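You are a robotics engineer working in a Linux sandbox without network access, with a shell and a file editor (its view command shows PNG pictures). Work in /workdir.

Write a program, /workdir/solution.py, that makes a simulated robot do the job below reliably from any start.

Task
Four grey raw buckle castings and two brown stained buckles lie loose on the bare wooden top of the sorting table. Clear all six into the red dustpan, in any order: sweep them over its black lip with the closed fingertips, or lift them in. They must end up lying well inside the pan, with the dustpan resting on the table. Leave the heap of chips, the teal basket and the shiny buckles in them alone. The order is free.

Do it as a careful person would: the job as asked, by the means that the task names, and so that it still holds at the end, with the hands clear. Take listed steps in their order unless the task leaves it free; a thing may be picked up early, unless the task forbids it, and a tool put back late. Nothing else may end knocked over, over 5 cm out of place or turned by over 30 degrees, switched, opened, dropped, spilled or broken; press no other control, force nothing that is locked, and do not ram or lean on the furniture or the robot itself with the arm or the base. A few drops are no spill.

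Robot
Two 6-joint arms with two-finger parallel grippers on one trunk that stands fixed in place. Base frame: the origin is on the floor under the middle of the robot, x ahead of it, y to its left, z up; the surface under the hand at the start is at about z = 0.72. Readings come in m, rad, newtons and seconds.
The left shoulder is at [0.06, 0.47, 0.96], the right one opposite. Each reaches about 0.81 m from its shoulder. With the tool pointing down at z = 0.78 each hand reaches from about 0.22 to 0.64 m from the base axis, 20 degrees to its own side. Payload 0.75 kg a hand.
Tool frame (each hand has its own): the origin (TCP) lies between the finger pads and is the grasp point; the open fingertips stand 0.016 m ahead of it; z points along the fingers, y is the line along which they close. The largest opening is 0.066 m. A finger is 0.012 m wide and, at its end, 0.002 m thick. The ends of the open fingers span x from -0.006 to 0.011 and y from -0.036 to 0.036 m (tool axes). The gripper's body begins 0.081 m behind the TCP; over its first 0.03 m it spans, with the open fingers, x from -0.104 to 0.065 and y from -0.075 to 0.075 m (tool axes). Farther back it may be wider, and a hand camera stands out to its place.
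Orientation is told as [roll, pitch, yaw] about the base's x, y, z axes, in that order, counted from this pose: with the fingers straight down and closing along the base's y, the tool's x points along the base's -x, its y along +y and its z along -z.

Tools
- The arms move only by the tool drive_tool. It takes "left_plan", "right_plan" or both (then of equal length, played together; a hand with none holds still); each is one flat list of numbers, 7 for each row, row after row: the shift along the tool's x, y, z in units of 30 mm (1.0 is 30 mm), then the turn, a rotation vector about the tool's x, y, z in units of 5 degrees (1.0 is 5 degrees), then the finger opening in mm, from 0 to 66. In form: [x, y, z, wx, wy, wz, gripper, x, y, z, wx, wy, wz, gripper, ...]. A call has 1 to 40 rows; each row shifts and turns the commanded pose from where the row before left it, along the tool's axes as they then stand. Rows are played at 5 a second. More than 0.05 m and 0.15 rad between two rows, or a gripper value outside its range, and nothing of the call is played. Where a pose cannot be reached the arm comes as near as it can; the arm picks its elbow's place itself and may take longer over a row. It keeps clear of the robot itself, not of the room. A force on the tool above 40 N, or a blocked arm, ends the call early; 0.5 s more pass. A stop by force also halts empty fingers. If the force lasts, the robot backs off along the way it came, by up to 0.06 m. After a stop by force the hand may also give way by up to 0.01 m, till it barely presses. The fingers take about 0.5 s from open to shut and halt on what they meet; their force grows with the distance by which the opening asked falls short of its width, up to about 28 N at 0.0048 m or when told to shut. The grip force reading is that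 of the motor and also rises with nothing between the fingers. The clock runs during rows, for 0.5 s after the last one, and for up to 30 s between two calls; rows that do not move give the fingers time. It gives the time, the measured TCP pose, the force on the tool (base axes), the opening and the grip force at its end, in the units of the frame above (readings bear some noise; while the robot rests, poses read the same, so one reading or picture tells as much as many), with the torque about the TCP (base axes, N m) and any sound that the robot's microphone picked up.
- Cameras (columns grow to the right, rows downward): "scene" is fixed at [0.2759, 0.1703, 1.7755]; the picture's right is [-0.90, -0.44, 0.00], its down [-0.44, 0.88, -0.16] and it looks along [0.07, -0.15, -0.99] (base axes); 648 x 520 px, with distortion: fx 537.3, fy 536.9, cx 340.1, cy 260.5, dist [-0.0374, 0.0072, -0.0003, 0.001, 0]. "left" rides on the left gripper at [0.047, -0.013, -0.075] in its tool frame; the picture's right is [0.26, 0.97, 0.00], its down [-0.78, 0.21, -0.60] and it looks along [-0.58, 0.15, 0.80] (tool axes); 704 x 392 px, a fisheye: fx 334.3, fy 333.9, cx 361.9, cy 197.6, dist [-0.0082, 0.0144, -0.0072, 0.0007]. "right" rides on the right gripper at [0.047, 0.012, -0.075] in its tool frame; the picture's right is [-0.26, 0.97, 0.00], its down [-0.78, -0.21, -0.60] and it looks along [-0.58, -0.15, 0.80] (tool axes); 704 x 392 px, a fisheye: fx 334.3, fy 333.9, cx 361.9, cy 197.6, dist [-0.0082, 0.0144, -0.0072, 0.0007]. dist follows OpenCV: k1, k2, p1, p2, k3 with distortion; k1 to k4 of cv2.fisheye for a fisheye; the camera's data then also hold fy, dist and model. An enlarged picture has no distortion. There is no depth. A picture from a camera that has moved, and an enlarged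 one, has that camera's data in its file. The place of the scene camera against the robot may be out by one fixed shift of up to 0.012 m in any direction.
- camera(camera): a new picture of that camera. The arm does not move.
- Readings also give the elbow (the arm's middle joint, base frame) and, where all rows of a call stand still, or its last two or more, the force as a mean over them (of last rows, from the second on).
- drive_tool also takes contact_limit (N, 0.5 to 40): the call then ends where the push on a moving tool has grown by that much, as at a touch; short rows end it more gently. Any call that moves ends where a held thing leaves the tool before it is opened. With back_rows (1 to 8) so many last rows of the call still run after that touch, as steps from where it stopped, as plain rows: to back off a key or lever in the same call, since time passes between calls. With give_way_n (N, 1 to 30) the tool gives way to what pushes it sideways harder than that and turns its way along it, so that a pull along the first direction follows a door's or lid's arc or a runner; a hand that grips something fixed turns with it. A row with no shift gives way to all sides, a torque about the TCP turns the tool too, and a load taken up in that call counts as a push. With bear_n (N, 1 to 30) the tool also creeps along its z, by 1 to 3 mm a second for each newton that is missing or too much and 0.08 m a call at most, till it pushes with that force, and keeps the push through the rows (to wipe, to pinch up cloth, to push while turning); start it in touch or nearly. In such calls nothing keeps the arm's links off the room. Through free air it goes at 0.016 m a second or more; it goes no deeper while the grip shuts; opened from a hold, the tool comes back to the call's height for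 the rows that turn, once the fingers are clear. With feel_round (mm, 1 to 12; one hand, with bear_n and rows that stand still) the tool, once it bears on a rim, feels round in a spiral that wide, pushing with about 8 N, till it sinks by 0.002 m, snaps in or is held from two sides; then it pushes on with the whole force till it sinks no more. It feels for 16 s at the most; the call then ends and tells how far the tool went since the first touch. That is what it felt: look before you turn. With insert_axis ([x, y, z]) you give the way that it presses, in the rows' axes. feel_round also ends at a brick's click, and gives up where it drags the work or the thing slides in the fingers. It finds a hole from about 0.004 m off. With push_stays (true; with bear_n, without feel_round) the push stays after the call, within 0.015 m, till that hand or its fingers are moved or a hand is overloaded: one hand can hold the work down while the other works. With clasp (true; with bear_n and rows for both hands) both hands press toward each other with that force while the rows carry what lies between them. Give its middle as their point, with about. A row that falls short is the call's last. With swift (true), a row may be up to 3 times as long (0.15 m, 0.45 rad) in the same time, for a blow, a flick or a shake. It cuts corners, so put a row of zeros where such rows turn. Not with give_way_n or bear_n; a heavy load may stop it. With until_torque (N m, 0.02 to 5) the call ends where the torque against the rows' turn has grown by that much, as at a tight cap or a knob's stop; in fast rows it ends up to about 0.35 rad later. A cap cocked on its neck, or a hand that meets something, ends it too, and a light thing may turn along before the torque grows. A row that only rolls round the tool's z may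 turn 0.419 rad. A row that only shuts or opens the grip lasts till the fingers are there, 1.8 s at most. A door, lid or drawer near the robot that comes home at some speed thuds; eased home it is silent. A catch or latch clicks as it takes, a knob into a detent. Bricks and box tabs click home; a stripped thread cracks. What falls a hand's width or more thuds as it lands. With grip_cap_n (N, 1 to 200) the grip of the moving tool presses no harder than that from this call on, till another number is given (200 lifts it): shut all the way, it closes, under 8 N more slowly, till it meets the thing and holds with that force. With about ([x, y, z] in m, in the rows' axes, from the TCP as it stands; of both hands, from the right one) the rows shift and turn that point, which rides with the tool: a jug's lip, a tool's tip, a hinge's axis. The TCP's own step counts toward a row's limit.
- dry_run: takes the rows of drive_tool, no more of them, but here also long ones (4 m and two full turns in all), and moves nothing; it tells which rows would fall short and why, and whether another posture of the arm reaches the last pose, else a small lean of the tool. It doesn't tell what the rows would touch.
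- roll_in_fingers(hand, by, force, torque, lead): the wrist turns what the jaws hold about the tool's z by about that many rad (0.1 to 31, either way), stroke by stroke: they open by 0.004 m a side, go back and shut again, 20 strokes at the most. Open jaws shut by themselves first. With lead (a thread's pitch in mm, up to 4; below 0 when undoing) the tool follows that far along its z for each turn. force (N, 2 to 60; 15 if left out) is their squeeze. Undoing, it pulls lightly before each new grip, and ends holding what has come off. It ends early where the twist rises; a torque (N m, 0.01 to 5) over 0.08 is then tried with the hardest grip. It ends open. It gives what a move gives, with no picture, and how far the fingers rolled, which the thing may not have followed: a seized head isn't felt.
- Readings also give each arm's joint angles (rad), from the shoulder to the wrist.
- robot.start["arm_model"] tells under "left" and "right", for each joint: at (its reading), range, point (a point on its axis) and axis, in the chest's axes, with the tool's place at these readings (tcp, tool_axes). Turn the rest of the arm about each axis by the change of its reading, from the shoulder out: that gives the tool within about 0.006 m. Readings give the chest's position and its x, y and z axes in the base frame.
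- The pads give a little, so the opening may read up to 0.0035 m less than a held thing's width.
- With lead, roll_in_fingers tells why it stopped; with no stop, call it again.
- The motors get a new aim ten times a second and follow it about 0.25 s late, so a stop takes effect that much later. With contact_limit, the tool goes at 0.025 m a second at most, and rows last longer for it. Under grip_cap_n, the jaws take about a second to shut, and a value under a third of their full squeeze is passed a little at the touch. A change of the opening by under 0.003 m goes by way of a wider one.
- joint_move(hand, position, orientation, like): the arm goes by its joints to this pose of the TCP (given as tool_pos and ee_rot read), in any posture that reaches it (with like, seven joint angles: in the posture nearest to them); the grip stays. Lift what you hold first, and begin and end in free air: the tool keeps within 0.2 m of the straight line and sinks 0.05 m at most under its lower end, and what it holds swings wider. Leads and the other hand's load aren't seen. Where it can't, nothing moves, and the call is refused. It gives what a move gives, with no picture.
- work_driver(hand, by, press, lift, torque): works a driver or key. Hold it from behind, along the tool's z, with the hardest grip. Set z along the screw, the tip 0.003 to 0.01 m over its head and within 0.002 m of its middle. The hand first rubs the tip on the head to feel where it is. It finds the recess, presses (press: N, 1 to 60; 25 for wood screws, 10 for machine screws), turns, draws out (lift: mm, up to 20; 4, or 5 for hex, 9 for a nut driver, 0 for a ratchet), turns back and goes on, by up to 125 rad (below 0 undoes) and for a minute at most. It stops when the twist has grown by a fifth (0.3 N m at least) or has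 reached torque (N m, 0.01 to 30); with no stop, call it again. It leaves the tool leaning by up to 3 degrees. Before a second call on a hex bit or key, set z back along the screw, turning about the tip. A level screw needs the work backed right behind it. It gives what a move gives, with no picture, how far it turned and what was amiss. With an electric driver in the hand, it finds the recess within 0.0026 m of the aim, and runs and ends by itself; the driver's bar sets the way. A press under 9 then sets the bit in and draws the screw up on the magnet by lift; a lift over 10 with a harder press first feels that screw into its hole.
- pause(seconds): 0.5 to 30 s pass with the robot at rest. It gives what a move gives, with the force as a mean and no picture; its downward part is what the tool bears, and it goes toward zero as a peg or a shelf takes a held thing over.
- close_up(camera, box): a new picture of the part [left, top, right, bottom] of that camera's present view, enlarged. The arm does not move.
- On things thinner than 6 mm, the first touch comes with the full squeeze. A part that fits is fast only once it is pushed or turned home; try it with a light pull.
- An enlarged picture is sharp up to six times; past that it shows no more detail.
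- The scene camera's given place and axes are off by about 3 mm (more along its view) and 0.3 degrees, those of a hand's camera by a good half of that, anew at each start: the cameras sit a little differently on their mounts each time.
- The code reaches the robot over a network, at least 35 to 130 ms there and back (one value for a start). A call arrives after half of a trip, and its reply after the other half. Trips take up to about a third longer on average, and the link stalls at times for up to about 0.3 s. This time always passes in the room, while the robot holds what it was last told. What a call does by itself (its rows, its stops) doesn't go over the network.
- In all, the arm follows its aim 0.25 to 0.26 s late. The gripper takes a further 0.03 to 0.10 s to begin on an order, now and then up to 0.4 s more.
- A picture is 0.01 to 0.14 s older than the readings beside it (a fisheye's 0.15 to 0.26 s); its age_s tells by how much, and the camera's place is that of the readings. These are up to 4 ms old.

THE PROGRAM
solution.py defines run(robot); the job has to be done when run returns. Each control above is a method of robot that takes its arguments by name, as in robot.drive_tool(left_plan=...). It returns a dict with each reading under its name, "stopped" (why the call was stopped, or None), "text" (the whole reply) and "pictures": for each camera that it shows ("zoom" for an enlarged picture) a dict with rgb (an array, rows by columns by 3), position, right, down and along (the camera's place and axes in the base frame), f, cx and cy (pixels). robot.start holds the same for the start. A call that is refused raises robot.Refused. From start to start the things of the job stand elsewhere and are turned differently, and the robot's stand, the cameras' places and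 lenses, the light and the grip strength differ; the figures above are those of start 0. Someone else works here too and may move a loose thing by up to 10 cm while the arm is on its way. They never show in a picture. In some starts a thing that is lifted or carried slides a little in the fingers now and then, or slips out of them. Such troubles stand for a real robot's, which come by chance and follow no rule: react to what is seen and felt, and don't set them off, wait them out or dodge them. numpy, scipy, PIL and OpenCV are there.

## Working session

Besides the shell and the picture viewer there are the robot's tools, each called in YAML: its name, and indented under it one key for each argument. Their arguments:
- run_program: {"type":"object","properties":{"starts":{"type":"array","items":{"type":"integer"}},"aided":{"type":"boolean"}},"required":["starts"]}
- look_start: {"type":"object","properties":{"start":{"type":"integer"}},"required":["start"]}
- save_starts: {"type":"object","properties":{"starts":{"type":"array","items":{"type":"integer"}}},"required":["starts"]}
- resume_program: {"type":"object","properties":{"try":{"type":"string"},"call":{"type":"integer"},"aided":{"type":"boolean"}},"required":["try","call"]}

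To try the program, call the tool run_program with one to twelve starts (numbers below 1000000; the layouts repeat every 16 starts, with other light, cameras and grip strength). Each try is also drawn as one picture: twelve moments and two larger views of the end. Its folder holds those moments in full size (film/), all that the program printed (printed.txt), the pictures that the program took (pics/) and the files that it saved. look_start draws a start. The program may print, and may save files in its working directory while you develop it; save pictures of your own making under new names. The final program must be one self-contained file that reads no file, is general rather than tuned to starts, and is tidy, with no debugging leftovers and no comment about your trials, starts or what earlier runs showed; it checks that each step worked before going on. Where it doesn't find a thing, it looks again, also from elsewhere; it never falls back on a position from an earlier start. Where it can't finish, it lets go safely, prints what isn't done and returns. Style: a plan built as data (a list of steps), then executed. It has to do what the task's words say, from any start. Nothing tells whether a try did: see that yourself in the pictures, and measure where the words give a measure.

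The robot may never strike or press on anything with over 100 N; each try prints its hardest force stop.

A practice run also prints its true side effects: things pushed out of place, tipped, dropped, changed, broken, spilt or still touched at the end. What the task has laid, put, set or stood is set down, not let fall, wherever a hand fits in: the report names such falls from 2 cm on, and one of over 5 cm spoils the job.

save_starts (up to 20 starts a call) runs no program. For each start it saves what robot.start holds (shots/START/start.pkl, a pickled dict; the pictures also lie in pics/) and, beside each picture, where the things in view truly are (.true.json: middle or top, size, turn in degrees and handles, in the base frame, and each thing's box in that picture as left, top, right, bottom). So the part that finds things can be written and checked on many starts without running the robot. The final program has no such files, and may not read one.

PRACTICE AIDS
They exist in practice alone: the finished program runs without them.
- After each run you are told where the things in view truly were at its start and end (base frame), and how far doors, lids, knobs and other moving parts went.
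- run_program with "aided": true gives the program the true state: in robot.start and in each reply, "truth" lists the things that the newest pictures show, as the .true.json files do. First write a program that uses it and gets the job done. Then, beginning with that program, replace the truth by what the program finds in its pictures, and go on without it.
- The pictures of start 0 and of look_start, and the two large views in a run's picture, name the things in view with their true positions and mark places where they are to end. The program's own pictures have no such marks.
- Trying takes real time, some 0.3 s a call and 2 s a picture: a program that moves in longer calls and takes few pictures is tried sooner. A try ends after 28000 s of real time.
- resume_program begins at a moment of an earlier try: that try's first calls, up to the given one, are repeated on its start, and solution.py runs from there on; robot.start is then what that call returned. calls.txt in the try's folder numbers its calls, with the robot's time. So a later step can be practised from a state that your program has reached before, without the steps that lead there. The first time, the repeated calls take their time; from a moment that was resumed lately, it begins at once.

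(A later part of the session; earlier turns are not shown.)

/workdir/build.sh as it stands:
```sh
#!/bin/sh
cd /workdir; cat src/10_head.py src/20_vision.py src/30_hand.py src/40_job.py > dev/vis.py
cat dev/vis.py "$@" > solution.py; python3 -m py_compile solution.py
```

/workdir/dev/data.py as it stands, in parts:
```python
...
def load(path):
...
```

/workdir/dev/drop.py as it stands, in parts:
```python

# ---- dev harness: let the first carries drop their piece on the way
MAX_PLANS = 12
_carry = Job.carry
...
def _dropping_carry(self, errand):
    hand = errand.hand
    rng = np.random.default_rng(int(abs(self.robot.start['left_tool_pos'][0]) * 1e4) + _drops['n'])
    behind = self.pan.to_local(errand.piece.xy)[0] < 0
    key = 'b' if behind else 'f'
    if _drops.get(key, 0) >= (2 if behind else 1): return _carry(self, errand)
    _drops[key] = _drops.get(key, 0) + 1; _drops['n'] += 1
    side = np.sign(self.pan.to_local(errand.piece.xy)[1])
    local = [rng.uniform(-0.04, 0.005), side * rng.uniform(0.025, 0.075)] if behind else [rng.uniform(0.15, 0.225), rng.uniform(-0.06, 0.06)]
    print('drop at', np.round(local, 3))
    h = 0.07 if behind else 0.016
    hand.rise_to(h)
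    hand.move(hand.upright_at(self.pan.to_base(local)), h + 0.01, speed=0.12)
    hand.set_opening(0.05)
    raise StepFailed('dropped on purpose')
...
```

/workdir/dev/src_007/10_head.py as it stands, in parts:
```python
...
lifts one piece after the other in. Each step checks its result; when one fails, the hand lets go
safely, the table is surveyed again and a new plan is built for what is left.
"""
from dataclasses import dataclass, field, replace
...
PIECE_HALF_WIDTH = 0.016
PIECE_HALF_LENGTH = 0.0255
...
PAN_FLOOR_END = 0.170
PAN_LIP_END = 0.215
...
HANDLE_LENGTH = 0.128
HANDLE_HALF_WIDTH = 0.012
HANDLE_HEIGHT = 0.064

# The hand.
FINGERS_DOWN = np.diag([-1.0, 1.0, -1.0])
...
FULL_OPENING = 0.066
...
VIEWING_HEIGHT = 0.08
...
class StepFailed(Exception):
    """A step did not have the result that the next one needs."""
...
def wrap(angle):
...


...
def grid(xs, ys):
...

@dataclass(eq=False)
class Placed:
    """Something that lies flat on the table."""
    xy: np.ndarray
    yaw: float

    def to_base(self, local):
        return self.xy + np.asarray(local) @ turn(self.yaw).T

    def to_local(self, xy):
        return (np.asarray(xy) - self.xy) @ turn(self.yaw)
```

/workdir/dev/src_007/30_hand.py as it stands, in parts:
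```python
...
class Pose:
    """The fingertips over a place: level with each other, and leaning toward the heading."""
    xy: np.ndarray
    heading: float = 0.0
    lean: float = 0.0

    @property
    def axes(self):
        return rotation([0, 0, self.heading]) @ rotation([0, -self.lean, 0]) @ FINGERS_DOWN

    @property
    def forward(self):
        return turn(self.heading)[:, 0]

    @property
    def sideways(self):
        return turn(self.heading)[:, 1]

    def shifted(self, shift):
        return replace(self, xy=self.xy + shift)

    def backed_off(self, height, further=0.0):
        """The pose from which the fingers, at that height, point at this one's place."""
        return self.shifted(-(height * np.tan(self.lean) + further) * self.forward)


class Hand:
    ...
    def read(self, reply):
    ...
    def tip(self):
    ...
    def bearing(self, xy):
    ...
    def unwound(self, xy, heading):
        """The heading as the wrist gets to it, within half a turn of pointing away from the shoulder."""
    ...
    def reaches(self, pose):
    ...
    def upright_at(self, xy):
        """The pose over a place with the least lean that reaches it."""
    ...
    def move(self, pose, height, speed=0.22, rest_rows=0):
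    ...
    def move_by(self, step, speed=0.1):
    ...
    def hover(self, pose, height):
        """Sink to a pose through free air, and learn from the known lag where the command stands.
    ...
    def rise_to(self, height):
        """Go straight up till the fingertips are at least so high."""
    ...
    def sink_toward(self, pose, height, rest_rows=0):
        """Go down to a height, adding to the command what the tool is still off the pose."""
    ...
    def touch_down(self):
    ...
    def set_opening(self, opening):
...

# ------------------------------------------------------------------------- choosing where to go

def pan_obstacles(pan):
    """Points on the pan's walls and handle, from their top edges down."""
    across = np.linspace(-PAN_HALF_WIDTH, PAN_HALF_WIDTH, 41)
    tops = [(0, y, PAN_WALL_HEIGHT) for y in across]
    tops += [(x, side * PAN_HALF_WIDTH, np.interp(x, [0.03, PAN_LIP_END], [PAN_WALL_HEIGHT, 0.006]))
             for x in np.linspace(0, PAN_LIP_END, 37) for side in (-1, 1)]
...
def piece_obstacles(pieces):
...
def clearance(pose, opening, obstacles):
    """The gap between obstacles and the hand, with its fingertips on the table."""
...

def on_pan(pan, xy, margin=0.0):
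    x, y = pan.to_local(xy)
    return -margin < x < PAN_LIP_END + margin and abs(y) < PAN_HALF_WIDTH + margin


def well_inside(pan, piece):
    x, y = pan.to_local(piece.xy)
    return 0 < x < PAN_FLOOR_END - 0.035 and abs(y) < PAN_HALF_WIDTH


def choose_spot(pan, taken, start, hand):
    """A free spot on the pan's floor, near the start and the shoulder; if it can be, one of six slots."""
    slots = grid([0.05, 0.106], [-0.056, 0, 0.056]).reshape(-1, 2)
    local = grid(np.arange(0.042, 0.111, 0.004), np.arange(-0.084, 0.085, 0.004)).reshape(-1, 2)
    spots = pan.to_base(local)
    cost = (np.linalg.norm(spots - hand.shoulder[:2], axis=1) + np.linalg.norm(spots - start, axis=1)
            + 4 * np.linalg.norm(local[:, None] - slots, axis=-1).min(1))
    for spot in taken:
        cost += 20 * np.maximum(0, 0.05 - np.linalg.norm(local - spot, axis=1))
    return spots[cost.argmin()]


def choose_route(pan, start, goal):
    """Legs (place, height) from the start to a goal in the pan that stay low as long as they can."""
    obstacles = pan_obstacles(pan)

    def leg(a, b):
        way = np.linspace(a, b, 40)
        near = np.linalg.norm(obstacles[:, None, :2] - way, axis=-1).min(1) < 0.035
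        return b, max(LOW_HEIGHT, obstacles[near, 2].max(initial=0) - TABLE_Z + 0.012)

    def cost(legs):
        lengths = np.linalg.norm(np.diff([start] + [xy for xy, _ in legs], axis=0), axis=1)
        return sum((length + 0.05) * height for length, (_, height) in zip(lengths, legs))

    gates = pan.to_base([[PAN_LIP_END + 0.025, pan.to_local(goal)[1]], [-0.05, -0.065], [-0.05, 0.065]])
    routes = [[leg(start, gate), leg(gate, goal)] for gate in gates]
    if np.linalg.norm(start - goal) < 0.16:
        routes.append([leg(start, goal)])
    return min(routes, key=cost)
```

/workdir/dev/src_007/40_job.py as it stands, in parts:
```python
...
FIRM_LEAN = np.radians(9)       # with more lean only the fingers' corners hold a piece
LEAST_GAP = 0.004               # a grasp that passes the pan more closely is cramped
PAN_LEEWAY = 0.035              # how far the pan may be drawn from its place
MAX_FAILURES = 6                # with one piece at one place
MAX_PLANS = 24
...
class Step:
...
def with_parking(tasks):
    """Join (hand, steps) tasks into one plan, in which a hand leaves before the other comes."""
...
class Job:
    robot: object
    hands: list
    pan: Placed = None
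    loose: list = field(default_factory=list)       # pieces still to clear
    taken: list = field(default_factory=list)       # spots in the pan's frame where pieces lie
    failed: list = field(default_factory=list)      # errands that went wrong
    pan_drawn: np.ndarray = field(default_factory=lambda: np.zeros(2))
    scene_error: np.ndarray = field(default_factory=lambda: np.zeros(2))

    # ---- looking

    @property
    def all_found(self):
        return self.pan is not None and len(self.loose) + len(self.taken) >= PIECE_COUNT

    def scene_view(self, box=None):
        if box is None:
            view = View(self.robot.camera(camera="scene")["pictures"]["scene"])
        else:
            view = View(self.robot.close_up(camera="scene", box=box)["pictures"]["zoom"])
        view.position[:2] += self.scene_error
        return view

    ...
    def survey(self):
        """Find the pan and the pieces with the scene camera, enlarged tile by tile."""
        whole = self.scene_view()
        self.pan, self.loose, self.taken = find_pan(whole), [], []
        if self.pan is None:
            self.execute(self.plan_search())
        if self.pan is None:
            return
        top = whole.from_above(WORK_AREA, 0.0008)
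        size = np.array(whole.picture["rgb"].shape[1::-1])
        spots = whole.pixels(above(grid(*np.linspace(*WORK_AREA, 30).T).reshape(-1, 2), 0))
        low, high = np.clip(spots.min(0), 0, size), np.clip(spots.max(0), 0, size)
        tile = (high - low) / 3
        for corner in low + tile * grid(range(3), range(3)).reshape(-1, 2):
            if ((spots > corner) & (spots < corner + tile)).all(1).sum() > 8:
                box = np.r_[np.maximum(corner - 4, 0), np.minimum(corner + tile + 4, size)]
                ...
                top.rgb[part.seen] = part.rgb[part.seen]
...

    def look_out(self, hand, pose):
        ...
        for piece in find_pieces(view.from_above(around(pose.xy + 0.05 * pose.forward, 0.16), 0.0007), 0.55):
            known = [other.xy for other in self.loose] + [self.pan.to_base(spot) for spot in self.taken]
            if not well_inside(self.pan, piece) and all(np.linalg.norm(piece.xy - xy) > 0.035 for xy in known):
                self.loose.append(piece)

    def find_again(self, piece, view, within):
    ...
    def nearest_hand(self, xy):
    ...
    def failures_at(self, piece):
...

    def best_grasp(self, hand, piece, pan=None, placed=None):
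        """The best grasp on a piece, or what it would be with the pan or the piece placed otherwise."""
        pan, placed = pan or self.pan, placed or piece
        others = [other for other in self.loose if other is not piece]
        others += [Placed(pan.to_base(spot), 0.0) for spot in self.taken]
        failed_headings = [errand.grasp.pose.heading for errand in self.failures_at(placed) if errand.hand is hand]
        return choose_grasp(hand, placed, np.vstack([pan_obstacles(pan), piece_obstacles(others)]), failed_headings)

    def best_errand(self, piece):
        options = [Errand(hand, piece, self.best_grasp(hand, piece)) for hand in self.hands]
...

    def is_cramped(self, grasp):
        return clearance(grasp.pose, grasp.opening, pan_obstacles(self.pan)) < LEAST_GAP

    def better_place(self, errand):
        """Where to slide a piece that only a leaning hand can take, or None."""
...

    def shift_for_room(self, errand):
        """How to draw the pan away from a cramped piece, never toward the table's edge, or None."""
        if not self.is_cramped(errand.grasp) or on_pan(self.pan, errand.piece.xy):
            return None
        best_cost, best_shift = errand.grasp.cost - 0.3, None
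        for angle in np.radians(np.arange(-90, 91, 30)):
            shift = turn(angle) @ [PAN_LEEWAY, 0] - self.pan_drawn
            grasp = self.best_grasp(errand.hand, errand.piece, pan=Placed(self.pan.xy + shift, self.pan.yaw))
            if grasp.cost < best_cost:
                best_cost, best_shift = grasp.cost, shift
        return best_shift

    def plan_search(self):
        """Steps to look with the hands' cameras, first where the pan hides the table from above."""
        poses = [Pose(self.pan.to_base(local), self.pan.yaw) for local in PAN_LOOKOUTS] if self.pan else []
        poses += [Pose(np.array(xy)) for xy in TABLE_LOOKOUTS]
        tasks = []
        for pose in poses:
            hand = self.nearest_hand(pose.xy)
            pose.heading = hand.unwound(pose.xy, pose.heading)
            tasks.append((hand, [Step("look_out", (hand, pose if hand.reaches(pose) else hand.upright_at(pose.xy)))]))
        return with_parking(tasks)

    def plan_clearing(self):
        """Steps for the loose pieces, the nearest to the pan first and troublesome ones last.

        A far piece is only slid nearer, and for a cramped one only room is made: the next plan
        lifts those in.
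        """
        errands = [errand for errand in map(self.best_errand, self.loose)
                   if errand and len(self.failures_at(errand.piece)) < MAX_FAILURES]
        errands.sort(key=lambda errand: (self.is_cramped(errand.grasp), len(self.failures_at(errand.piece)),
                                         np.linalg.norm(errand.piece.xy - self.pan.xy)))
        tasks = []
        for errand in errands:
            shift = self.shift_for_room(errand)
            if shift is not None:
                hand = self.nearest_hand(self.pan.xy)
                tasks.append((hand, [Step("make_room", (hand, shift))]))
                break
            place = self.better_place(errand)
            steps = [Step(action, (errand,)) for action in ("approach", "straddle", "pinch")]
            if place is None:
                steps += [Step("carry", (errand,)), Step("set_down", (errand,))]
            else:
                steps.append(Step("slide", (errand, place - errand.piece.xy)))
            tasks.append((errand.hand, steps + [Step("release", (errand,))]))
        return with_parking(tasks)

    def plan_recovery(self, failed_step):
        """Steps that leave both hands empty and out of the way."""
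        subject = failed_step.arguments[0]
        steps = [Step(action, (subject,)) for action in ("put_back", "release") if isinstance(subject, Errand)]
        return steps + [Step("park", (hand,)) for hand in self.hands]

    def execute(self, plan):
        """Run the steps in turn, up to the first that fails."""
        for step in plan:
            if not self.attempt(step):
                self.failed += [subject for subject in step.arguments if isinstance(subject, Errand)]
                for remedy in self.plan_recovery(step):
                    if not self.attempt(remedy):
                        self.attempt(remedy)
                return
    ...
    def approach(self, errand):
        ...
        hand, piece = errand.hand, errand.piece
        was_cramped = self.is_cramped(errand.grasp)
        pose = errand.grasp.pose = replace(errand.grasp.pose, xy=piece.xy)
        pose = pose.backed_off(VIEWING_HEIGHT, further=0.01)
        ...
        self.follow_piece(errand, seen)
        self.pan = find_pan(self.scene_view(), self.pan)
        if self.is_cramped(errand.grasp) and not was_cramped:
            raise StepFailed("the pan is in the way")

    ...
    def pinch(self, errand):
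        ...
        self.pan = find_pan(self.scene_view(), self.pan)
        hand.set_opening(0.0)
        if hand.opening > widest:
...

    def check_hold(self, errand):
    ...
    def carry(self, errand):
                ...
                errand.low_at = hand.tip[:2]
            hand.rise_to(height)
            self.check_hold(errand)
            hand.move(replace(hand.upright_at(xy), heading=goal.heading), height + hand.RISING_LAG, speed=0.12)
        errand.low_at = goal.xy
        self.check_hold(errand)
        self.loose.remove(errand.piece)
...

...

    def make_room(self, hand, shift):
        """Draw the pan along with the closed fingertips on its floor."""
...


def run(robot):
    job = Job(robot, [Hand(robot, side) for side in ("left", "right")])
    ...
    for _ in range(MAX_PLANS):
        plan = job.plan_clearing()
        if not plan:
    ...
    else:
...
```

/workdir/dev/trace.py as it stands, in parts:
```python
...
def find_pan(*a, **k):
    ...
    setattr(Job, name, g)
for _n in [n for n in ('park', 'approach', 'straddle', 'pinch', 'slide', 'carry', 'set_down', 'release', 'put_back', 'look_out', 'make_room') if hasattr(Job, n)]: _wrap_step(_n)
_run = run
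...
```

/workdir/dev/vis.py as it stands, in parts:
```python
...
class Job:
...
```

```bash
cd /workdir && python3 - <<'E'
import re
def sub(path, old, new):
    s = open(path).read()
    assert s.count(old) == 1, (path, old, s.count(old))
    open(path, 'w').write(s.replace(old, new))

H, D, J = 'src/10_head.py', 'src/30_hand.py', 'src/40_job.py'
sub(H, '''safely, the table is surveyed again and a new plan is built for what is left.
''', '''safely, the table is surveyed again and a new plan is built for what is left. If the pan blocks
or hides a piece, it is drawn aside, and drawn back at the end.
''')
sub(H, '''HANDLE_HEIGHT = 0.064
''', '''HANDLE_HEIGHT = 0.064
PAN_MIDDLE = np.array([(PAN_LIP_END - HANDLE_LENGTH) / 2, 0.0])
''')

s = open(D).read()
a, b = s.index('@dataclass\nclass Grasp'), s.index('def on_pan(')
s = s[:a] + '''@dataclass
class Grasp:
    pose: Pose
    span: float         # the most that the piece measures between the fingers
    opening: float
    gap: float          # between the hand and the nearest obstacle
    cost: float


def grasp_headings(pan, piece):
    """Square on the piece's sides; on the lip's ramp, so that both fingers land at its level."""
    if on_pan(pan, piece.xy, margin=0.012) and pan.to_local(piece.xy)[0] > WELL_INSIDE_END:
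        return pan.yaw + np.radians([0, 180])
    return piece.yaw + np.radians(grid([0, 90, 180, 270], [0, -12, 12]).sum(-1).ravel())


def choose_grasp(hand, piece, pan, other_pieces, failed_headings):
    """The best way for a hand to pinch a piece, upright and clear of all else, or None."""
    obstacles = np.vstack([pan_obstacles(pan), piece_obstacles(other_pieces)])
    obstacles = obstacles[np.linalg.norm(obstacles[:, :2] - piece.xy, axis=1) < 0.2]
    options = []
    for heading in hand.unwound(piece.xy, grasp_headings(pan, piece)):
        askew = abs(wrap(4 * (heading - piece.yaw))) / 4
        lengthwise = abs(np.cos(heading - piece.yaw)) > 0.3
        span = 2 * (PIECE_HALF_LENGTH if lengthwise else PIECE_HALF_WIDTH)
        wrist_turn = abs(heading - hand.bearing(piece.xy))
        failures = sum(abs(wrap(heading - failed)) < 0.5 for failed in failed_headings)
        for lean in np.radians(np.arange(0, 41, 4)):
            pose = Pose(piece.xy, heading, lean)
            if wrist_turn > 2.4 or not hand.reaches(pose):
                continue
            for play in (0.020, 0.010):
                opening = min(span + play, FULL_OPENING)
                gap = min(clearance(pose, opening, obstacles), AMPLE_GAP)
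                cost = (lean + 0.3 * lengthwise + askew + 0.1 * wrist_turn + 0.25 * failures
                        + 10 * (0.020 - play) + 100 * (AMPLE_GAP - gap))
                options.append(Grasp(pose, span, opening, gap, cost))
    return min(options, key=lambda grasp: grasp.cost, default=None)


''' + s[b:]
open(D, 'w').write(s)
sub(D, '''choosing where to go

''', '''choosing where to go

AMPLE_GAP = 0.010
WELL_INSIDE_END = PAN_FLOOR_END - 0.035


''')
sub(D, '0 < x < PAN_FLOOR_END - 0.035 and', '0 < x < WELL_INSIDE_END and')
sub(D, '''    """A free spot on the pan's floor, near the start and the shoulder; if it can be, one of six slots."""
''', '''    """A free spot on the pan's floor within easy reach; if it can be, one of six slots."""
''')
sub(D, '''    local = grid(np.arange(0.042, 0.111, 0.004), np.arange(-0.084, 0.085, 0.004)).reshape(-1, 2)
    spots = pan.to_base(local)
    cost = (np.linalg.norm(spots - hand.shoulder[:2], axis=1) + np.linalg.norm(spots - start, axis=1)
            + 4 * np.linalg.norm(local[:, None] - slots, axis=-1).min(1))
''', '''    local = grid(np.arange(0.042, 0.119, 0.004), np.arange(-0.084, 0.085, 0.004)).reshape(-1, 2)
    spots = pan.to_base(local)
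    reach = np.linalg.norm(spots - hand.shoulder[:2], axis=1)
    cost = (reach + 10 * np.maximum(0, reach - 0.68) + np.linalg.norm(spots - start, axis=1)
            + 4 * np.linalg.norm(local[:, None] - slots, axis=-1).min(1))
''')
sub(D, '''def choose_route(''', '''def choose_pressing_spot(pan, pieces):
    """A spot for the closed fingertips on the strip of floor behind the lip."""
    spots = pan.to_base([[PAN_FLOOR_END - 0.02, y] for y in (0, -0.028, 0.028, -0.056, 0.056)])
    return max(spots, key=lambda xy: min([0.035] + [np.linalg.norm(xy - piece.xy) for piece in pieces]))


def choose_route(''')

sub(J, '''LEAST_GAP = 0.004               # a grasp that passes the pan more closely is cramped
PAN_LEEWAY = 0.035              # how far the pan may be drawn from its place
''', '''WORTH_DRAWING = 0.6             # by so much a grasp's cost must fall for the pan to be drawn aside
PAN_LEEWAY = grid([0, 0.03, 0.06], [-0.03, 0, 0.03, 0.06]).reshape(-1, 2)       # bare table about it
MAX_DRAWS = 4                   # aside; two more are kept for drawing it back
''')
sub(J, '''    pan_drawn: np.ndarray = field(default_factory=lambda: np.zeros(2))
''', '''    first_place: np.ndarray = None                  # of the pan, which has bare table about it there
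    drawn_from: list = field(default_factory=list)  # its places before a hand drew it
''')
sub(J, '''    def scene_view(self, box=None):''', '''    @property
    def pan_place(self):
        """The pan's middle in the scene camera's own terms, which no correction changes."""
        return self.pan.to_base(PAN_MIDDLE) - self.scene_error

    @property
    def pieces(self):
        return self.loose + [Placed(self.pan.to_base(spot), 0.0) for spot in self.taken]

    def scene_view(self, box=None):''')
sub(J, '''        if self.pan is None:
            return
        top = whole''', '''        if self.pan is None:
            return
        if self.first_place is None:
            self.first_place = self.pan_place
        top = whole''')
sub(J, '''            known = [other.xy for other in self.loose] + [self.pan.to_base(spot) for spot in self.taken]
            if not well_inside(self.pan, piece) and all(np.linalg.norm(piece.xy - xy) > 0.035 for xy in known):
                self.loose.append(piece)
''', '''            is_new = all(np.linalg.norm(piece.xy - other.xy) > 0.035 for other in self.pieces)
            if is_new and not well_inside(self.pan, piece):
                self.loose.append(piece)

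    def watch_pan(self):
        """Find the pan anew, and tell how far it has moved."""
        before = self.pan_place
        self.pan = find_pan(self.scene_view(), self.pan)
        return np.linalg.norm(self.pan_place - before)
''')
s = open(J).read()
a, b = s.index('    def best_grasp('), s.index('    def best_errand(')
s = s[:a] + '''    def best_grasp(self, hand, piece, pan=None, placed=None):
        """The best grasp on a piece, or what it would be with the pan or the piece placed otherwise."""
        pan, placed = pan or self.pan, placed or piece
        others = [other for other in self.pieces if other is not piece]
        failed = [errand.grasp.pose.heading for errand in self.failures_at(placed) if errand.hand is hand]
        return choose_grasp(hand, placed, pan, others, failed)

''' + s[b:]
a, b = s.index('    def is_cramped('), s.index('    def better_place(')
s = s[:a] + s[b:]
a, b = s.index('    def shift_for_room('), s.index('    def plan_search(')
s = s[:a] + '''    def shift_for_room(self, errand):
        """How to draw the pan away from a piece that it leaves no good grasp on, or None."""
        piece, best_cost, best_shift = errand.piece, errand.grasp.cost - WORTH_DRAWING, None
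        if best_cost < 0 or on_pan(self.pan, piece.xy) or len(self.drawn_from) >= MAX_DRAWS:
            return None
        ways = self.first_place + PAN_LEEWAY - self.pan_place
        for shift in np.vstack([ways / 2, ways]):
            if any(on_pan(self.pan, xy, margin=0.01) for xy in np.linspace(piece.xy, piece.xy - shift, 5)[1:]):
                continue
            grasp = self.best_grasp(errand.hand, piece, pan=Placed(self.pan.xy + shift, self.pan.yaw))
            if grasp and grasp.cost + np.linalg.norm(shift) < best_cost:
                best_cost, best_shift = grasp.cost + np.linalg.norm(shift), shift
        return best_shift

    def plan(self):
        """The steps for what the last survey left to do; none when nothing more can be done."""
        if self.pan is None:
            return []
        return self.plan_clearing() or self.plan_uncovering() or self.plan_restoring()

''' + s[b:]
a, b = s.index('    def plan_clearing('), s.index('    def plan_recovery(')
s = s[:a] + '''    def plan_clearing(self):
        """Steps for the loose pieces, the nearest to the pan first and troublesome ones last.

        A far piece is only slid nearer, and a cramped one waits till no other is left and the pan
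        has been drawn aside: a later plan lifts those in.
        """
        errands = [errand for errand in map(self.best_errand, self.loose)
                   if errand and len(self.failures_at(errand.piece)) < MAX_FAILURES]
        errands.sort(key=lambda errand: (len(self.failures_at(errand.piece)),
                                         np.linalg.norm(errand.piece.xy - self.pan.xy)))
        shifts = [self.shift_for_room(errand) for errand in errands]
        ready = [errand for errand, shift in zip(errands, shifts) if shift is None]
        if errands and not ready:
            return self.plan_drawing(shifts[0])
        return with_parking([(errand.hand, self.plan_errand(errand)) for errand in ready])

    def plan_errand(self, errand):
        place = self.better_place(errand)
        steps = [Step(action, (errand,)) for action in ("approach", "straddle", "pinch")]
        if place is None:
            steps += [Step("carry", (errand,)), Step("set_down", (errand,))]
        else:
            steps.append(Step("slide", (errand, place - errand.piece.xy)))
        return steps + [Step("release", (errand,))]

    def plan_uncovering(self):
        """Steps to draw the pan off a piece that no camera has found."""
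        if self.all_found or self.drawn_from:
            return []
        way_back = self.first_place - self.pan_place
        return self.plan_drawing(way_back if np.linalg.norm(way_back) > 0.04 else way_back + 0.05)

    def plan_restoring(self):
        """Steps to draw the pan back to where it lay before a hand first drew it."""
        if not 0 < len(self.drawn_from) < MAX_DRAWS + 2:
            return []
        way_back = self.drawn_from[0] - self.pan_place
        return self.plan_drawing(way_back) if np.linalg.norm(way_back) > 0.012 else []

    def plan_drawing(self, shift):
        spot = choose_pressing_spot(self.pan, self.pieces)
        hand = self.nearest_hand(spot + shift / 2)
        return [Step("draw_pan", (hand, spot, shift)), Step("park", (hand,))]

''' + s[b:]
a, b = s.index('    def make_room('), s.index('def run(robot)')
s = s[:a] + '''    def draw_pan(self, hand, spot, shift):
        """Draw the pan along with the closed fingertips pressed on a spot of its floor."""
        lean = max(hand.upright_at(xy).lean for xy in (spot, spot + 1.2 * shift))
        pose = replace(hand.upright_at(spot), lean=lean)
        hand.opening_asked = 0.0
        hand.hover(pose, VIEWING_HEIGHT)
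        if self.watch_pan() > 0.02:
            raise StepFailed("the pan has been moved")
        self.drawn_from.append(self.pan_place)
        hand.sink_toward(pose, 0.018)
        hand.touch_down()
        goal = hand.tip[:2] + shift
        hand.move_by(np.r_[shift, 0], speed=0.04)
        hand.move_by(np.r_[np.clip(goal - hand.tip[:2], -0.01, 0.01) / 2, 0], speed=0.04)


''' + s[b:]
open(J, 'w').write(s)
sub(J, '''        was_cramped = self.is_cramped(errand.grasp)
''', '')
sub(J, '''        self.pan = find_pan(self.scene_view(), self.pan)
        if self.is_cramped(errand.grasp) and not was_cramped:
            raise''', '''        self.watch_pan()
        grasp = errand.grasp
        if clearance(grasp.pose, grasp.opening, pan_obstacles(self.pan)) < grasp.gap - 0.006:
            raise''')
sub(J, '''        self.pan = find_pan(self.scene_view(), self.pan)
        hand.set_opening(0.0)''', '''        self.watch_pan()
        hand.set_opening(0.0)''')
sub(J, '''            hand.rise_to(height)
            self.check_hold(errand)
''', '''            hand.rise_to(height)
            if self.watch_pan() > 0.02:
                raise StepFailed("the pan has been moved")
            self.check_hold(errand)
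''')
sub(J, '''        self.watch_pan()
        hand.set_opening(0.0)''', '''        hand.set_opening(0.0)''')
sub(J, 'plan = job.plan_clearing()', 'plan = job.plan()')
E
sed -i "s/'make_room')/'draw_pan')/" dev/trace.py; ./build.sh dev/trace.py; grep -n "watch_pan\|find_pan" src/40_job.py; grep -n "grasp.cost" src/40_job.py
```

```text
91:        self.pan, self.loose, self.taken = find_pan(whole), [], []
120:        self.pan = self.pan or find_pan(view)
128:    def watch_pan(self):
131:        self.pan = find_pan(self.scene_view(), self.pan)
310:        self.watch_pan()
367:            if self.watch_pan() > 0.02:
416:        if self.watch_pan() > 0.02:
165:                   key=lambda errand: errand.grasp.cost + np.linalg.norm(piece.xy - errand.hand.shoulder[:2]))
172:        best_cost, best_place = errand.grasp.cost, None
180:                if grasp and grasp.cost + distance < best_cost:
181:                    best_cost, best_place = grasp.cost + distance, moved.xy
186:        piece, best_cost, best_shift = errand.piece, errand.grasp.cost - WORTH_DRAWING, None
194:            if grasp and grasp.cost + np.linalg.norm(shift) < best_cost:
195:                best_cost, best_shift = grasp.cost + np.linalg.norm(shift), shift
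```

```bash
cd /workdir && cat > dev/ed.py <<'E'
def sub(path, old, new):
    s = open(path).read()
    assert s.count(old) == 1, (path, old, s.count(old))
    open(path, 'w').write(s.replace(old, new))
H, V, D, J = 'src/10_head.py', 'src/20_vision.py', 'src/30_hand.py', 'src/40_job.py'
E
python3 - <<'E'
import sys; sys.path.insert(0,'dev')
from ed import *
sub(J, '''            if self.watch_pan() > 0.02:
                raise StepFailed("the pan has been moved")
            self.check_hold(errand)
            hand.move(replace(hand.upright_at(xy), heading=goal.heading), height + hand.RISING_LAG, speed=0.12)
''', '''            self.check_hold(errand)
            pose = replace(hand.upright_at(xy), heading=goal.heading)
            hand.move(pose, height + hand.RISING_LAG, speed=0.12)
            self.check_pan()
''')
sub(J, '''        if self.watch_pan() > 0.02:
            raise StepFailed("the pan has been moved")
        self.drawn_from''', '''        self.check_pan()
        self.drawn_from''')
sub(J, '''        hand.set_opening(0.0)
        if hand.opening > widest''', '''        self.watch_pan()
        hand.set_opening(0.0)
        if hand.opening > widest''')
sub(J, '''    def watch_pan(self):
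        """Find the pan anew, and tell how far it has moved."""
        before = self.pan_place
        self.pan = find_pan(self.scene_view(), self.pan)
        return np.linalg.norm(self.pan_place - before)
''', '''    def watch_pan(self):
        self.pan = find_pan(self.scene_view(), self.pan)

    def check_pan(self):
        before = self.pan_place
        self.watch_pan()
        if np.linalg.norm(self.pan_place - before) > 0.02:
            raise StepFailed("the pan has been moved")
''')
E
./build.sh dev/trace.py
```

```text
(no output)
```

run_program:
  starts: [40,15]

```text
start 40: the program ran to its end; ended at 200 s after 208 calls; force stops 0; side effects: none; picture: runs/009_start40/film.png
truly, at the start (base frame, m): raw buckle casting middle [0.504, 0.266, 0.722], turned -40.0 degrees; dustpan middle [0.38, -0.058, 0.752], turned 90.0 degrees; raw buckle casting middle [0.357, 0.224, 0.722], turned -94.0 degrees; raw buckle casting middle [0.607, 0.239, 0.722], turned -17.0 degrees; raw buckle casting middle [0.444, 0.295, 0.722], turned 22.0 degrees; stained buckle middle [0.44, -0.21, 0.722], turned 90.0 degrees; stained buckle middle [0.32, -0.21, 0.722], turned 90.0 degrees
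truly, at the end (base frame, m): raw buckle casting middle [0.382, -0.004, 0.726], turned -146.0 degrees; dustpan middle [0.38, -0.058, 0.752], turned 90.0 degrees; raw buckle casting middle [0.324, -0.001, 0.726], turned -151.0 degrees; raw buckle casting middle [0.432, -0.054, 0.726], turned -54.0 degrees; raw buckle casting middle [0.434, 0.005, 0.726], turned 40.0 degrees; stained buckle middle [0.383, -0.052, 0.725], turned 143.0 degrees; stained buckle middle [0.328, -0.048, 0.725], turned 148.0 degrees
Done: all six pieces lie well inside the dustpan.

start 15: the program ran to its end; ended at 207 s after 210 calls; force stops 0; side effects: none; picture: runs/009_start15/film.png
truly, at the start (base frame, m): raw buckle casting middle [0.495, 0.329, 0.722], turned 86.0 degrees; dustpan middle [0.38, -0.058, 0.752], turned 90.0 degrees; raw buckle casting middle [0.311, 0.256, 0.722], turned -107.0 degrees; raw buckle casting middle [0.548, 0.225, 0.722], turned -165.0 degrees; raw buckle casting middle [0.41, 0.182, 0.722], turned 32.0 degrees; stained buckle middle [0.44, -0.21, 0.722], turned 90.0 degrees; stained buckle middle [0.32, -0.21, 0.722], turned 90.0 degrees
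truly, at the end (base frame, m): raw buckle casting middle [0.435, -0.052, 0.726], turned 35.0 degrees; dustpan middle [0.378, -0.055, 0.752], turned 90.0 degrees; raw buckle casting middle [0.381, -0.002, 0.726], turned -146.0 degrees; raw buckle casting middle [0.434, 0.002, 0.726], turned -141.0 degrees; raw buckle casting middle [0.318, 0.007, 0.726], turned 30.0 degrees; stained buckle middle [0.384, -0.045, 0.725], turned 142.0 degrees; stained buckle middle [0.326, -0.045, 0.725], turned 148.0 degrees
Done: all six pieces lie well inside the dustpan.
```

```bash
cd /workdir && head -32 runs/008_start40/calls.txt | cut -c1-120; echo; head -30 runs/007_start15/calls.txt | cut -c1-100; grep -c "^   pan" runs/009_start40/trace.txt; grep "^   pan" runs/009_start40/trace.txt runs/009_start15/trace.txt | cut -d: -f2 | uniq | head -40; python3 -c "
import pickle,numpy as np
for s in (0,8,15):
    st=pickle.load(open(f'shots/{s}/start.pkl','rb')); print(st['arm_model']['left']['point'][1], st['arm_model']['right']['point'][1], st['chest position'])"
```

```text
1 2.8 s drive_tool
2 5.9 s drive_tool
3 6.0 s camera
4 6.5 s close_up
5 6.6 s close_up
6 6.7 s close_up
7 6.8 s close_up
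8 7.0 s close_up
9 7.1 s close_up
10 7.2 s close_up
11 7.3 s close_up
12 12.9 s drive_tool
13 14.0 s drive_tool
14 14.1 s camera
15 15.4 s drive_tool
16 15.5 s camera
17 16.1 s camera
18 18.4 s drive_tool
19 19.5 s drive_tool
20 22.2 s drive_tool
21 22.3 s camera
22 22.8 s close_up
23 22.9 s close_up
24 23.1 s close_up
25 23.2 s close_up
26 23.4 s close_up
27 23.5 s close_up
28 23.6 s close_up
29 23.7 s close_up
30 29.4 s drive_tool
31 30.6 s drive_tool
32 30.6 s camera

1 2.8 s drive_tool
2 5.9 s drive_tool
3 6.0 s camera
4 6.6 s close_up
5 6.8 s close_up
6 6.9 s close_up
7 7.0 s close_up
8 7.2 s close_up
9 7.4 s close_up
10 7.5 s close_up
11 7.7 s close_up
12 13.4 s drive_tool
13 14.6 s drive_tool
14 14.6 s camera
15 16.0 s drive_tool
16 16.1 s camera
17 16.6 s camera
18 18.9 s drive_tool
19 20.1 s drive_tool
20 22.9 s drive_tool
21 22.9 s camera
22 23.6 s close_up
23 23.7 s close_up
24 23.9 s close_up
25 24.1 s close_up
26 24.2 s close_up
27 24.3 s close_up
28 24.5 s close_up
29 24.6 s close_up
30 30.9 s drive_tool
26
   pan [ 0.3849 -0.0589] 90.0
   pan [ 0.3781 -0.0554] 90.0
   pan [ 0.3777 -0.0555] 90.0
   pan [ 0.381  -0.0519] 90.0
   pan [ 0.3805 -0.0573] 90.0
   pan [ 0.3812 -0.0545] 90.0
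   pan [ 0.3783 -0.0578] 90.0
   pan [ 0.3779 -0.0584] 89.9
   pan [ 0.3898 -0.0585] 89.6
   pan [ 0.3797 -0.0595] 89.6
   pan [ 0.3787 -0.059 ] 89.6
   pan [ 0.376  -0.0643] 89.6
   pan [ 0.3769 -0.0663] 89.6
   pan [ 0.3741 -0.0634] 89.6
   pan [ 0.3777 -0.0646] 89.6
   pan [ 0.3754 -0.0619] 89.5
[0.06, 0.47, 0.0] [0.06, -0.47, 0.0] [-0.0003, 0.0001, 0.96]
[0.06, 0.47, 0.0] [0.06, -0.47, 0.0] [0.0, -0.0001, 0.9601]
[0.06, 0.47, 0.0] [0.06, -0.47, 0.0] [0.0, 0.0001, 0.96]
```

```bash
cd /workdir && cat > dev/resume.py <<'E'

# ---- dev harness: resumed tries lack the arm model and the pan's first place
_run2 = run
_survey = Job.survey
def _resumed_survey(self):
    if self.first_place is None: self.first_place = np.array([0.385, -0.058])
    _survey(self)
Job.survey = _resumed_survey
def run(robot):
    robot.start.setdefault('arm_model', {'left': {'point': [0, [0.06, 0.47, 0]]}, 'right': {'point': [0, [0.06, -0.47, 0]]}})
    robot.start.setdefault('chest position', [0, 0, 0.96])
    _run2(robot)
E
./build.sh dev/trace.py dev/resume.py
```

```text
(no output)
```

resume_program:
  try: "008_start40"
  call: 20

```text
start 40: the program ran to its end; ended at 266 s after 245 calls; force stops 0; side effects: none; picture: runs/010_start40/film.png
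truly, at the start (base frame, m): raw buckle casting middle [0.504, 0.266, 0.722], turned -40.0 degrees; dustpan middle [0.38, -0.058, 0.752], turned 90.0 degrees; raw buckle casting middle [0.357, 0.224, 0.722], turned -94.0 degrees; raw buckle casting middle [0.607, 0.239, 0.722], turned -17.0 degrees; raw buckle casting middle [0.444, 0.295, 0.722], turned 22.0 degrees; stained buckle middle [0.44, -0.21, 0.722], turned 90.0 degrees; stained buckle middle [0.32, -0.21, 0.722], turned 90.0 degrees
truly, at the end (base frame, m): raw buckle casting middle [0.396, -0.09, 0.726], turned -147.0 degrees; dustpan middle [0.4, -0.145, 0.752], turned 97.0 degrees; raw buckle casting middle [0.338, -0.096, 0.726], turned -152.0 degrees; raw buckle casting middle [0.449, -0.076, 0.726], turned -53.0 degrees; raw buckle casting middle [0.396, -0.132, 0.726], turned 33.0 degrees; stained buckle middle [0.456, -0.131, 0.725], turned 137.0 degrees; stained buckle middle [0.349, -0.149, 0.725], turned 47.0 degrees
Done: all six pieces lie well inside the dustpan.
```

resume_program:
  try: "007_start15"
  call: 20

```text
start 15: the program ran to its end; ended at 304 s after 278 calls; force stops 0; side effects: none; picture: runs/011_start15/film.png
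truly, at the start (base frame, m): raw buckle casting middle [0.495, 0.329, 0.722], turned 86.0 degrees; dustpan middle [0.38, -0.058, 0.752], turned 90.0 degrees; raw buckle casting middle [0.311, 0.256, 0.722], turned -107.0 degrees; raw buckle casting middle [0.548, 0.225, 0.722], turned -165.0 degrees; raw buckle casting middle [0.41, 0.182, 0.722], turned 32.0 degrees; stained buckle middle [0.44, -0.21, 0.722], turned 90.0 degrees; stained buckle middle [0.32, -0.21, 0.722], turned 90.0 degrees
truly, at the end (base frame, m): raw buckle casting middle [0.44, -0.103, 0.726], turned 27.0 degrees; dustpan middle [0.447, -0.114, 0.752], turned 86.0 degrees; raw buckle casting middle [0.505, -0.056, 0.726], turned -145.0 degrees; raw buckle casting middle [0.449, -0.056, 0.726], turned -149.0 degrees; raw buckle casting middle [0.39, -0.052, 0.726], turned 28.0 degrees; stained buckle middle [0.507, -0.115, 0.725], turned 129.0 degrees; stained buckle middle [0.4, -0.103, 0.725], turned 133.0 degrees
Done: all six pieces lie well inside the dustpan.
```

```bash
cd /workdir; for r in 010_start40 011_start15; do echo == $r; grep -n -E "^(-- (approach|draw_pan|look_out|slide)|!!|   pan)" runs/$r/trace.txt | cut -c1-170 | awk -F: '{k=$2} k!=p {print} {p=k}' | grep -B1 -A2 -E "draw_pan|look_out|!!|slide" | head -40; done; n=$(grep -n 'draw_pan' runs/011_start15/trace.txt | head -1 | cut -d: -f1); sed -n "$n,$((n+16))p" runs/011_start15/trace.txt | cut -c1-150
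```

```text
== 010_start40
179:   pan [ 0.402  -0.1394] 95.6
181:-- draw_pan (array([ 0.3917, -0.0334]), array([-0.0204,  0.0557]))
184:   pan [ 0.402  -0.1394] 95.6
197:   pan [ 0.382  -0.0883] 96.9
--
235:   pan [ 0.3782 -0.0896] 96.9
237:-- draw_pan (array([0.3654, 0.0161]), array([ 0.0202, -0.051 ]))
240:   pan [ 0.3782 -0.0896] 96.9
254:   pan [ 0.3984 -0.1435] 97.2
== 011_start15
189:   pan [ 0.4513 -0.1188] 91.8
191:-- draw_pan (array([ 0.448 , -0.0124]), array([-0.079 ,  0.0232]))
194:   pan [ 0.4513 -0.1188] 91.8
207:   pan [ 0.3746 -0.0969] 93.8
--
247:   pan [ 0.376 -0.09 ] 93.9
249:-- draw_pan (array([0.3688, 0.0163]), array([ 0.0769, -0.0219]))
252:   pan [ 0.376 -0.09 ] 93.9
264:   pan [ 0.4365 -0.1098] 87.8
266:-- draw_pan (array([ 0.4405, -0.0034]), array([ 0.0163, -0.002 ]))
269:   pan [ 0.4365 -0.1098] 87.8
282:   pan [ 0.4465 -0.1148] 86.4
-- draw_pan (array([ 0.448 , -0.0124]), array([-0.079 ,  0.0232]))
 195.9 r tip 451.2 -12.2 h 112.1 hd 49 ln 6.9 roll -0.6 lag 3.3 0.5 -2.9 F [-18.2, -21.6, -1.3] op 0.0 
 197.1 r tip 452.1 -11.0 h 82.8 hd 49 ln 7.3 roll -0.7 lag 4.1 1.6 2.8 F [5.6, 6.5, 6.3] op 0.0 
   pan [ 0.4513 -0.1188] 91.8
 199.3 r tip 446.9 -13.5 h 16.2 hd 50 ln 7.9 roll 0.1 lag 1.6 1.9 4.2 F [5.7, 6.7, 3.9] op 0.0 
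 200.1 r tip 446.4 -14.0 h 12.2 hd 50 ln 7.8 roll 0.1 lag 1.1 1.4 3.2 F [1.4, 3.1, 4.9] op 0.0 
 200.8 r tip 446.6 -14.5 h 9.2 hd 50 ln 7.8 roll 0.1 lag 1.3 0.9 3.2 F [1.8, 3.4, 6.0] op 0.0 
 201.6 r tip 446.2 -15.8 h 5.2 hd 50 ln 7.6 roll 0.2 lag 1.0 -0.3 2.2 F [-6.0, -5.5, 7.0] op 0.0 
 202.4 r tip 446.6 -15.4 h 5.2 hd 50 ln 7.7 roll 0.2 lag 1.3 -0.0 5.2 F [-12.2, -12.7, 9.7] op 0.0 
 203.1 r tip 447.3 -14.6 h 5.4 hd 50 ln 8.0 roll 0.1 lag 2.0 0.8 8.4 F [-14.9, -16.1, 11.2] op 0.0 
 205.9 r tip 380.8 8.6 h 5.6 hd 50 ln 8.9 roll -0.3 lag 14.1 0.7 8.6 F [14.2, 15.5, 7.9] op 0.0 
 206.7 r tip 375.0 9.6 h 5.7 hd 50 ln 9.0 roll -0.3 lag 13.3 1.6 8.7 F [16.2, 16.8, 8.3] op 0.0 
-- park 
 208.6 r tip 361.2 3.4 h 103.0 hd 50 ln 5.3 roll -0.6 lag 0.1 -3.7 -25.0 F [-0.4, -3.0, -8.7] op 0.0 
 209.4 r tip 360.7 2.9 h 112.3 hd 50 ln 5.0 roll -0.6 lag -0.3 -4.1 -25.7 F [-1.7, -3.3, -9.2] op 0.0 
 213.2 r tip 246.7 -629.6 h 287.1 hd 0 ln 0.0 roll 0.0 lag -3.3 10.4 7.1 F [-7.9, 6.3, -8.3] op 65.6 
   pan [ 0.3746 -0.0969] 93.8
```

View /workdir/runs/011_start15/film.png

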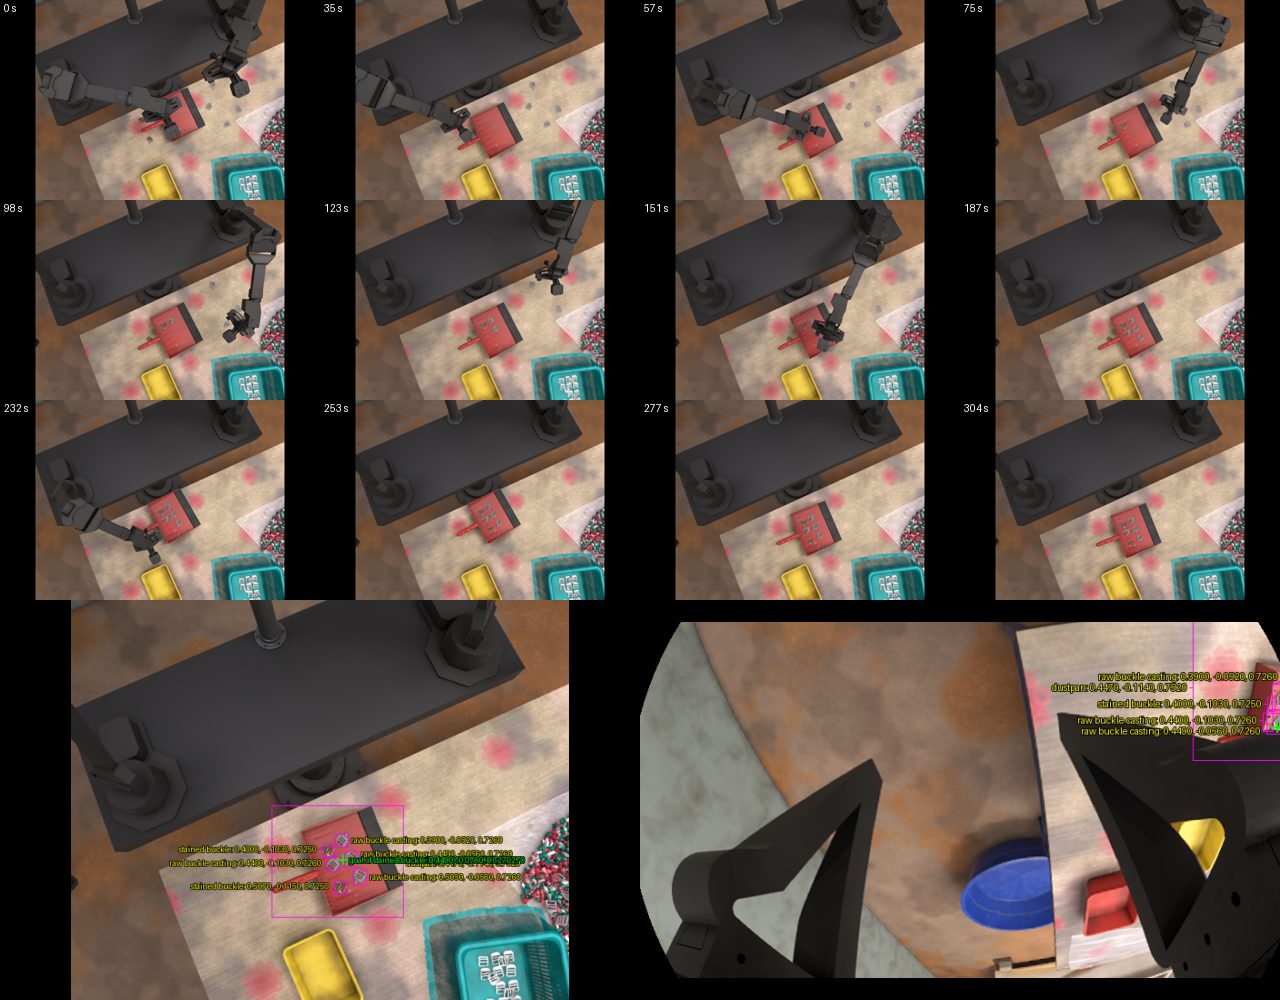

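```bash
cd /workdir && sed -i "s/>= (2 if behind else 1)/>= (1 if behind else 3)/; s/MAX_PLANS = 12/MAX_PLANS = 16/" dev/drop.py && ./build.sh dev/trace.py dev/drop.py && cat > dev/summ.py <<'E'
import sys, glob, re
for d in sorted(glob.glob(f'runs/{sys.argv[1]}_*'), key=lambda p: int(p.split('start')[1])):
    L = open(d + '/trace.txt').read().splitlines()
    fails = [l[3:45] for l in L if l.startswith('!!')]
    n = lambda k: sum(l.startswith('-- ' + k) for l in L)
    print(d[5:], 'approach', n('approach'), 'slide', n('slide'), 'draw', n('draw_pan'), 'look', n('look_out'), 'skewNONE', sum('skew NONE' in l for l in L), fails)
E
```

```text
(no output)
```

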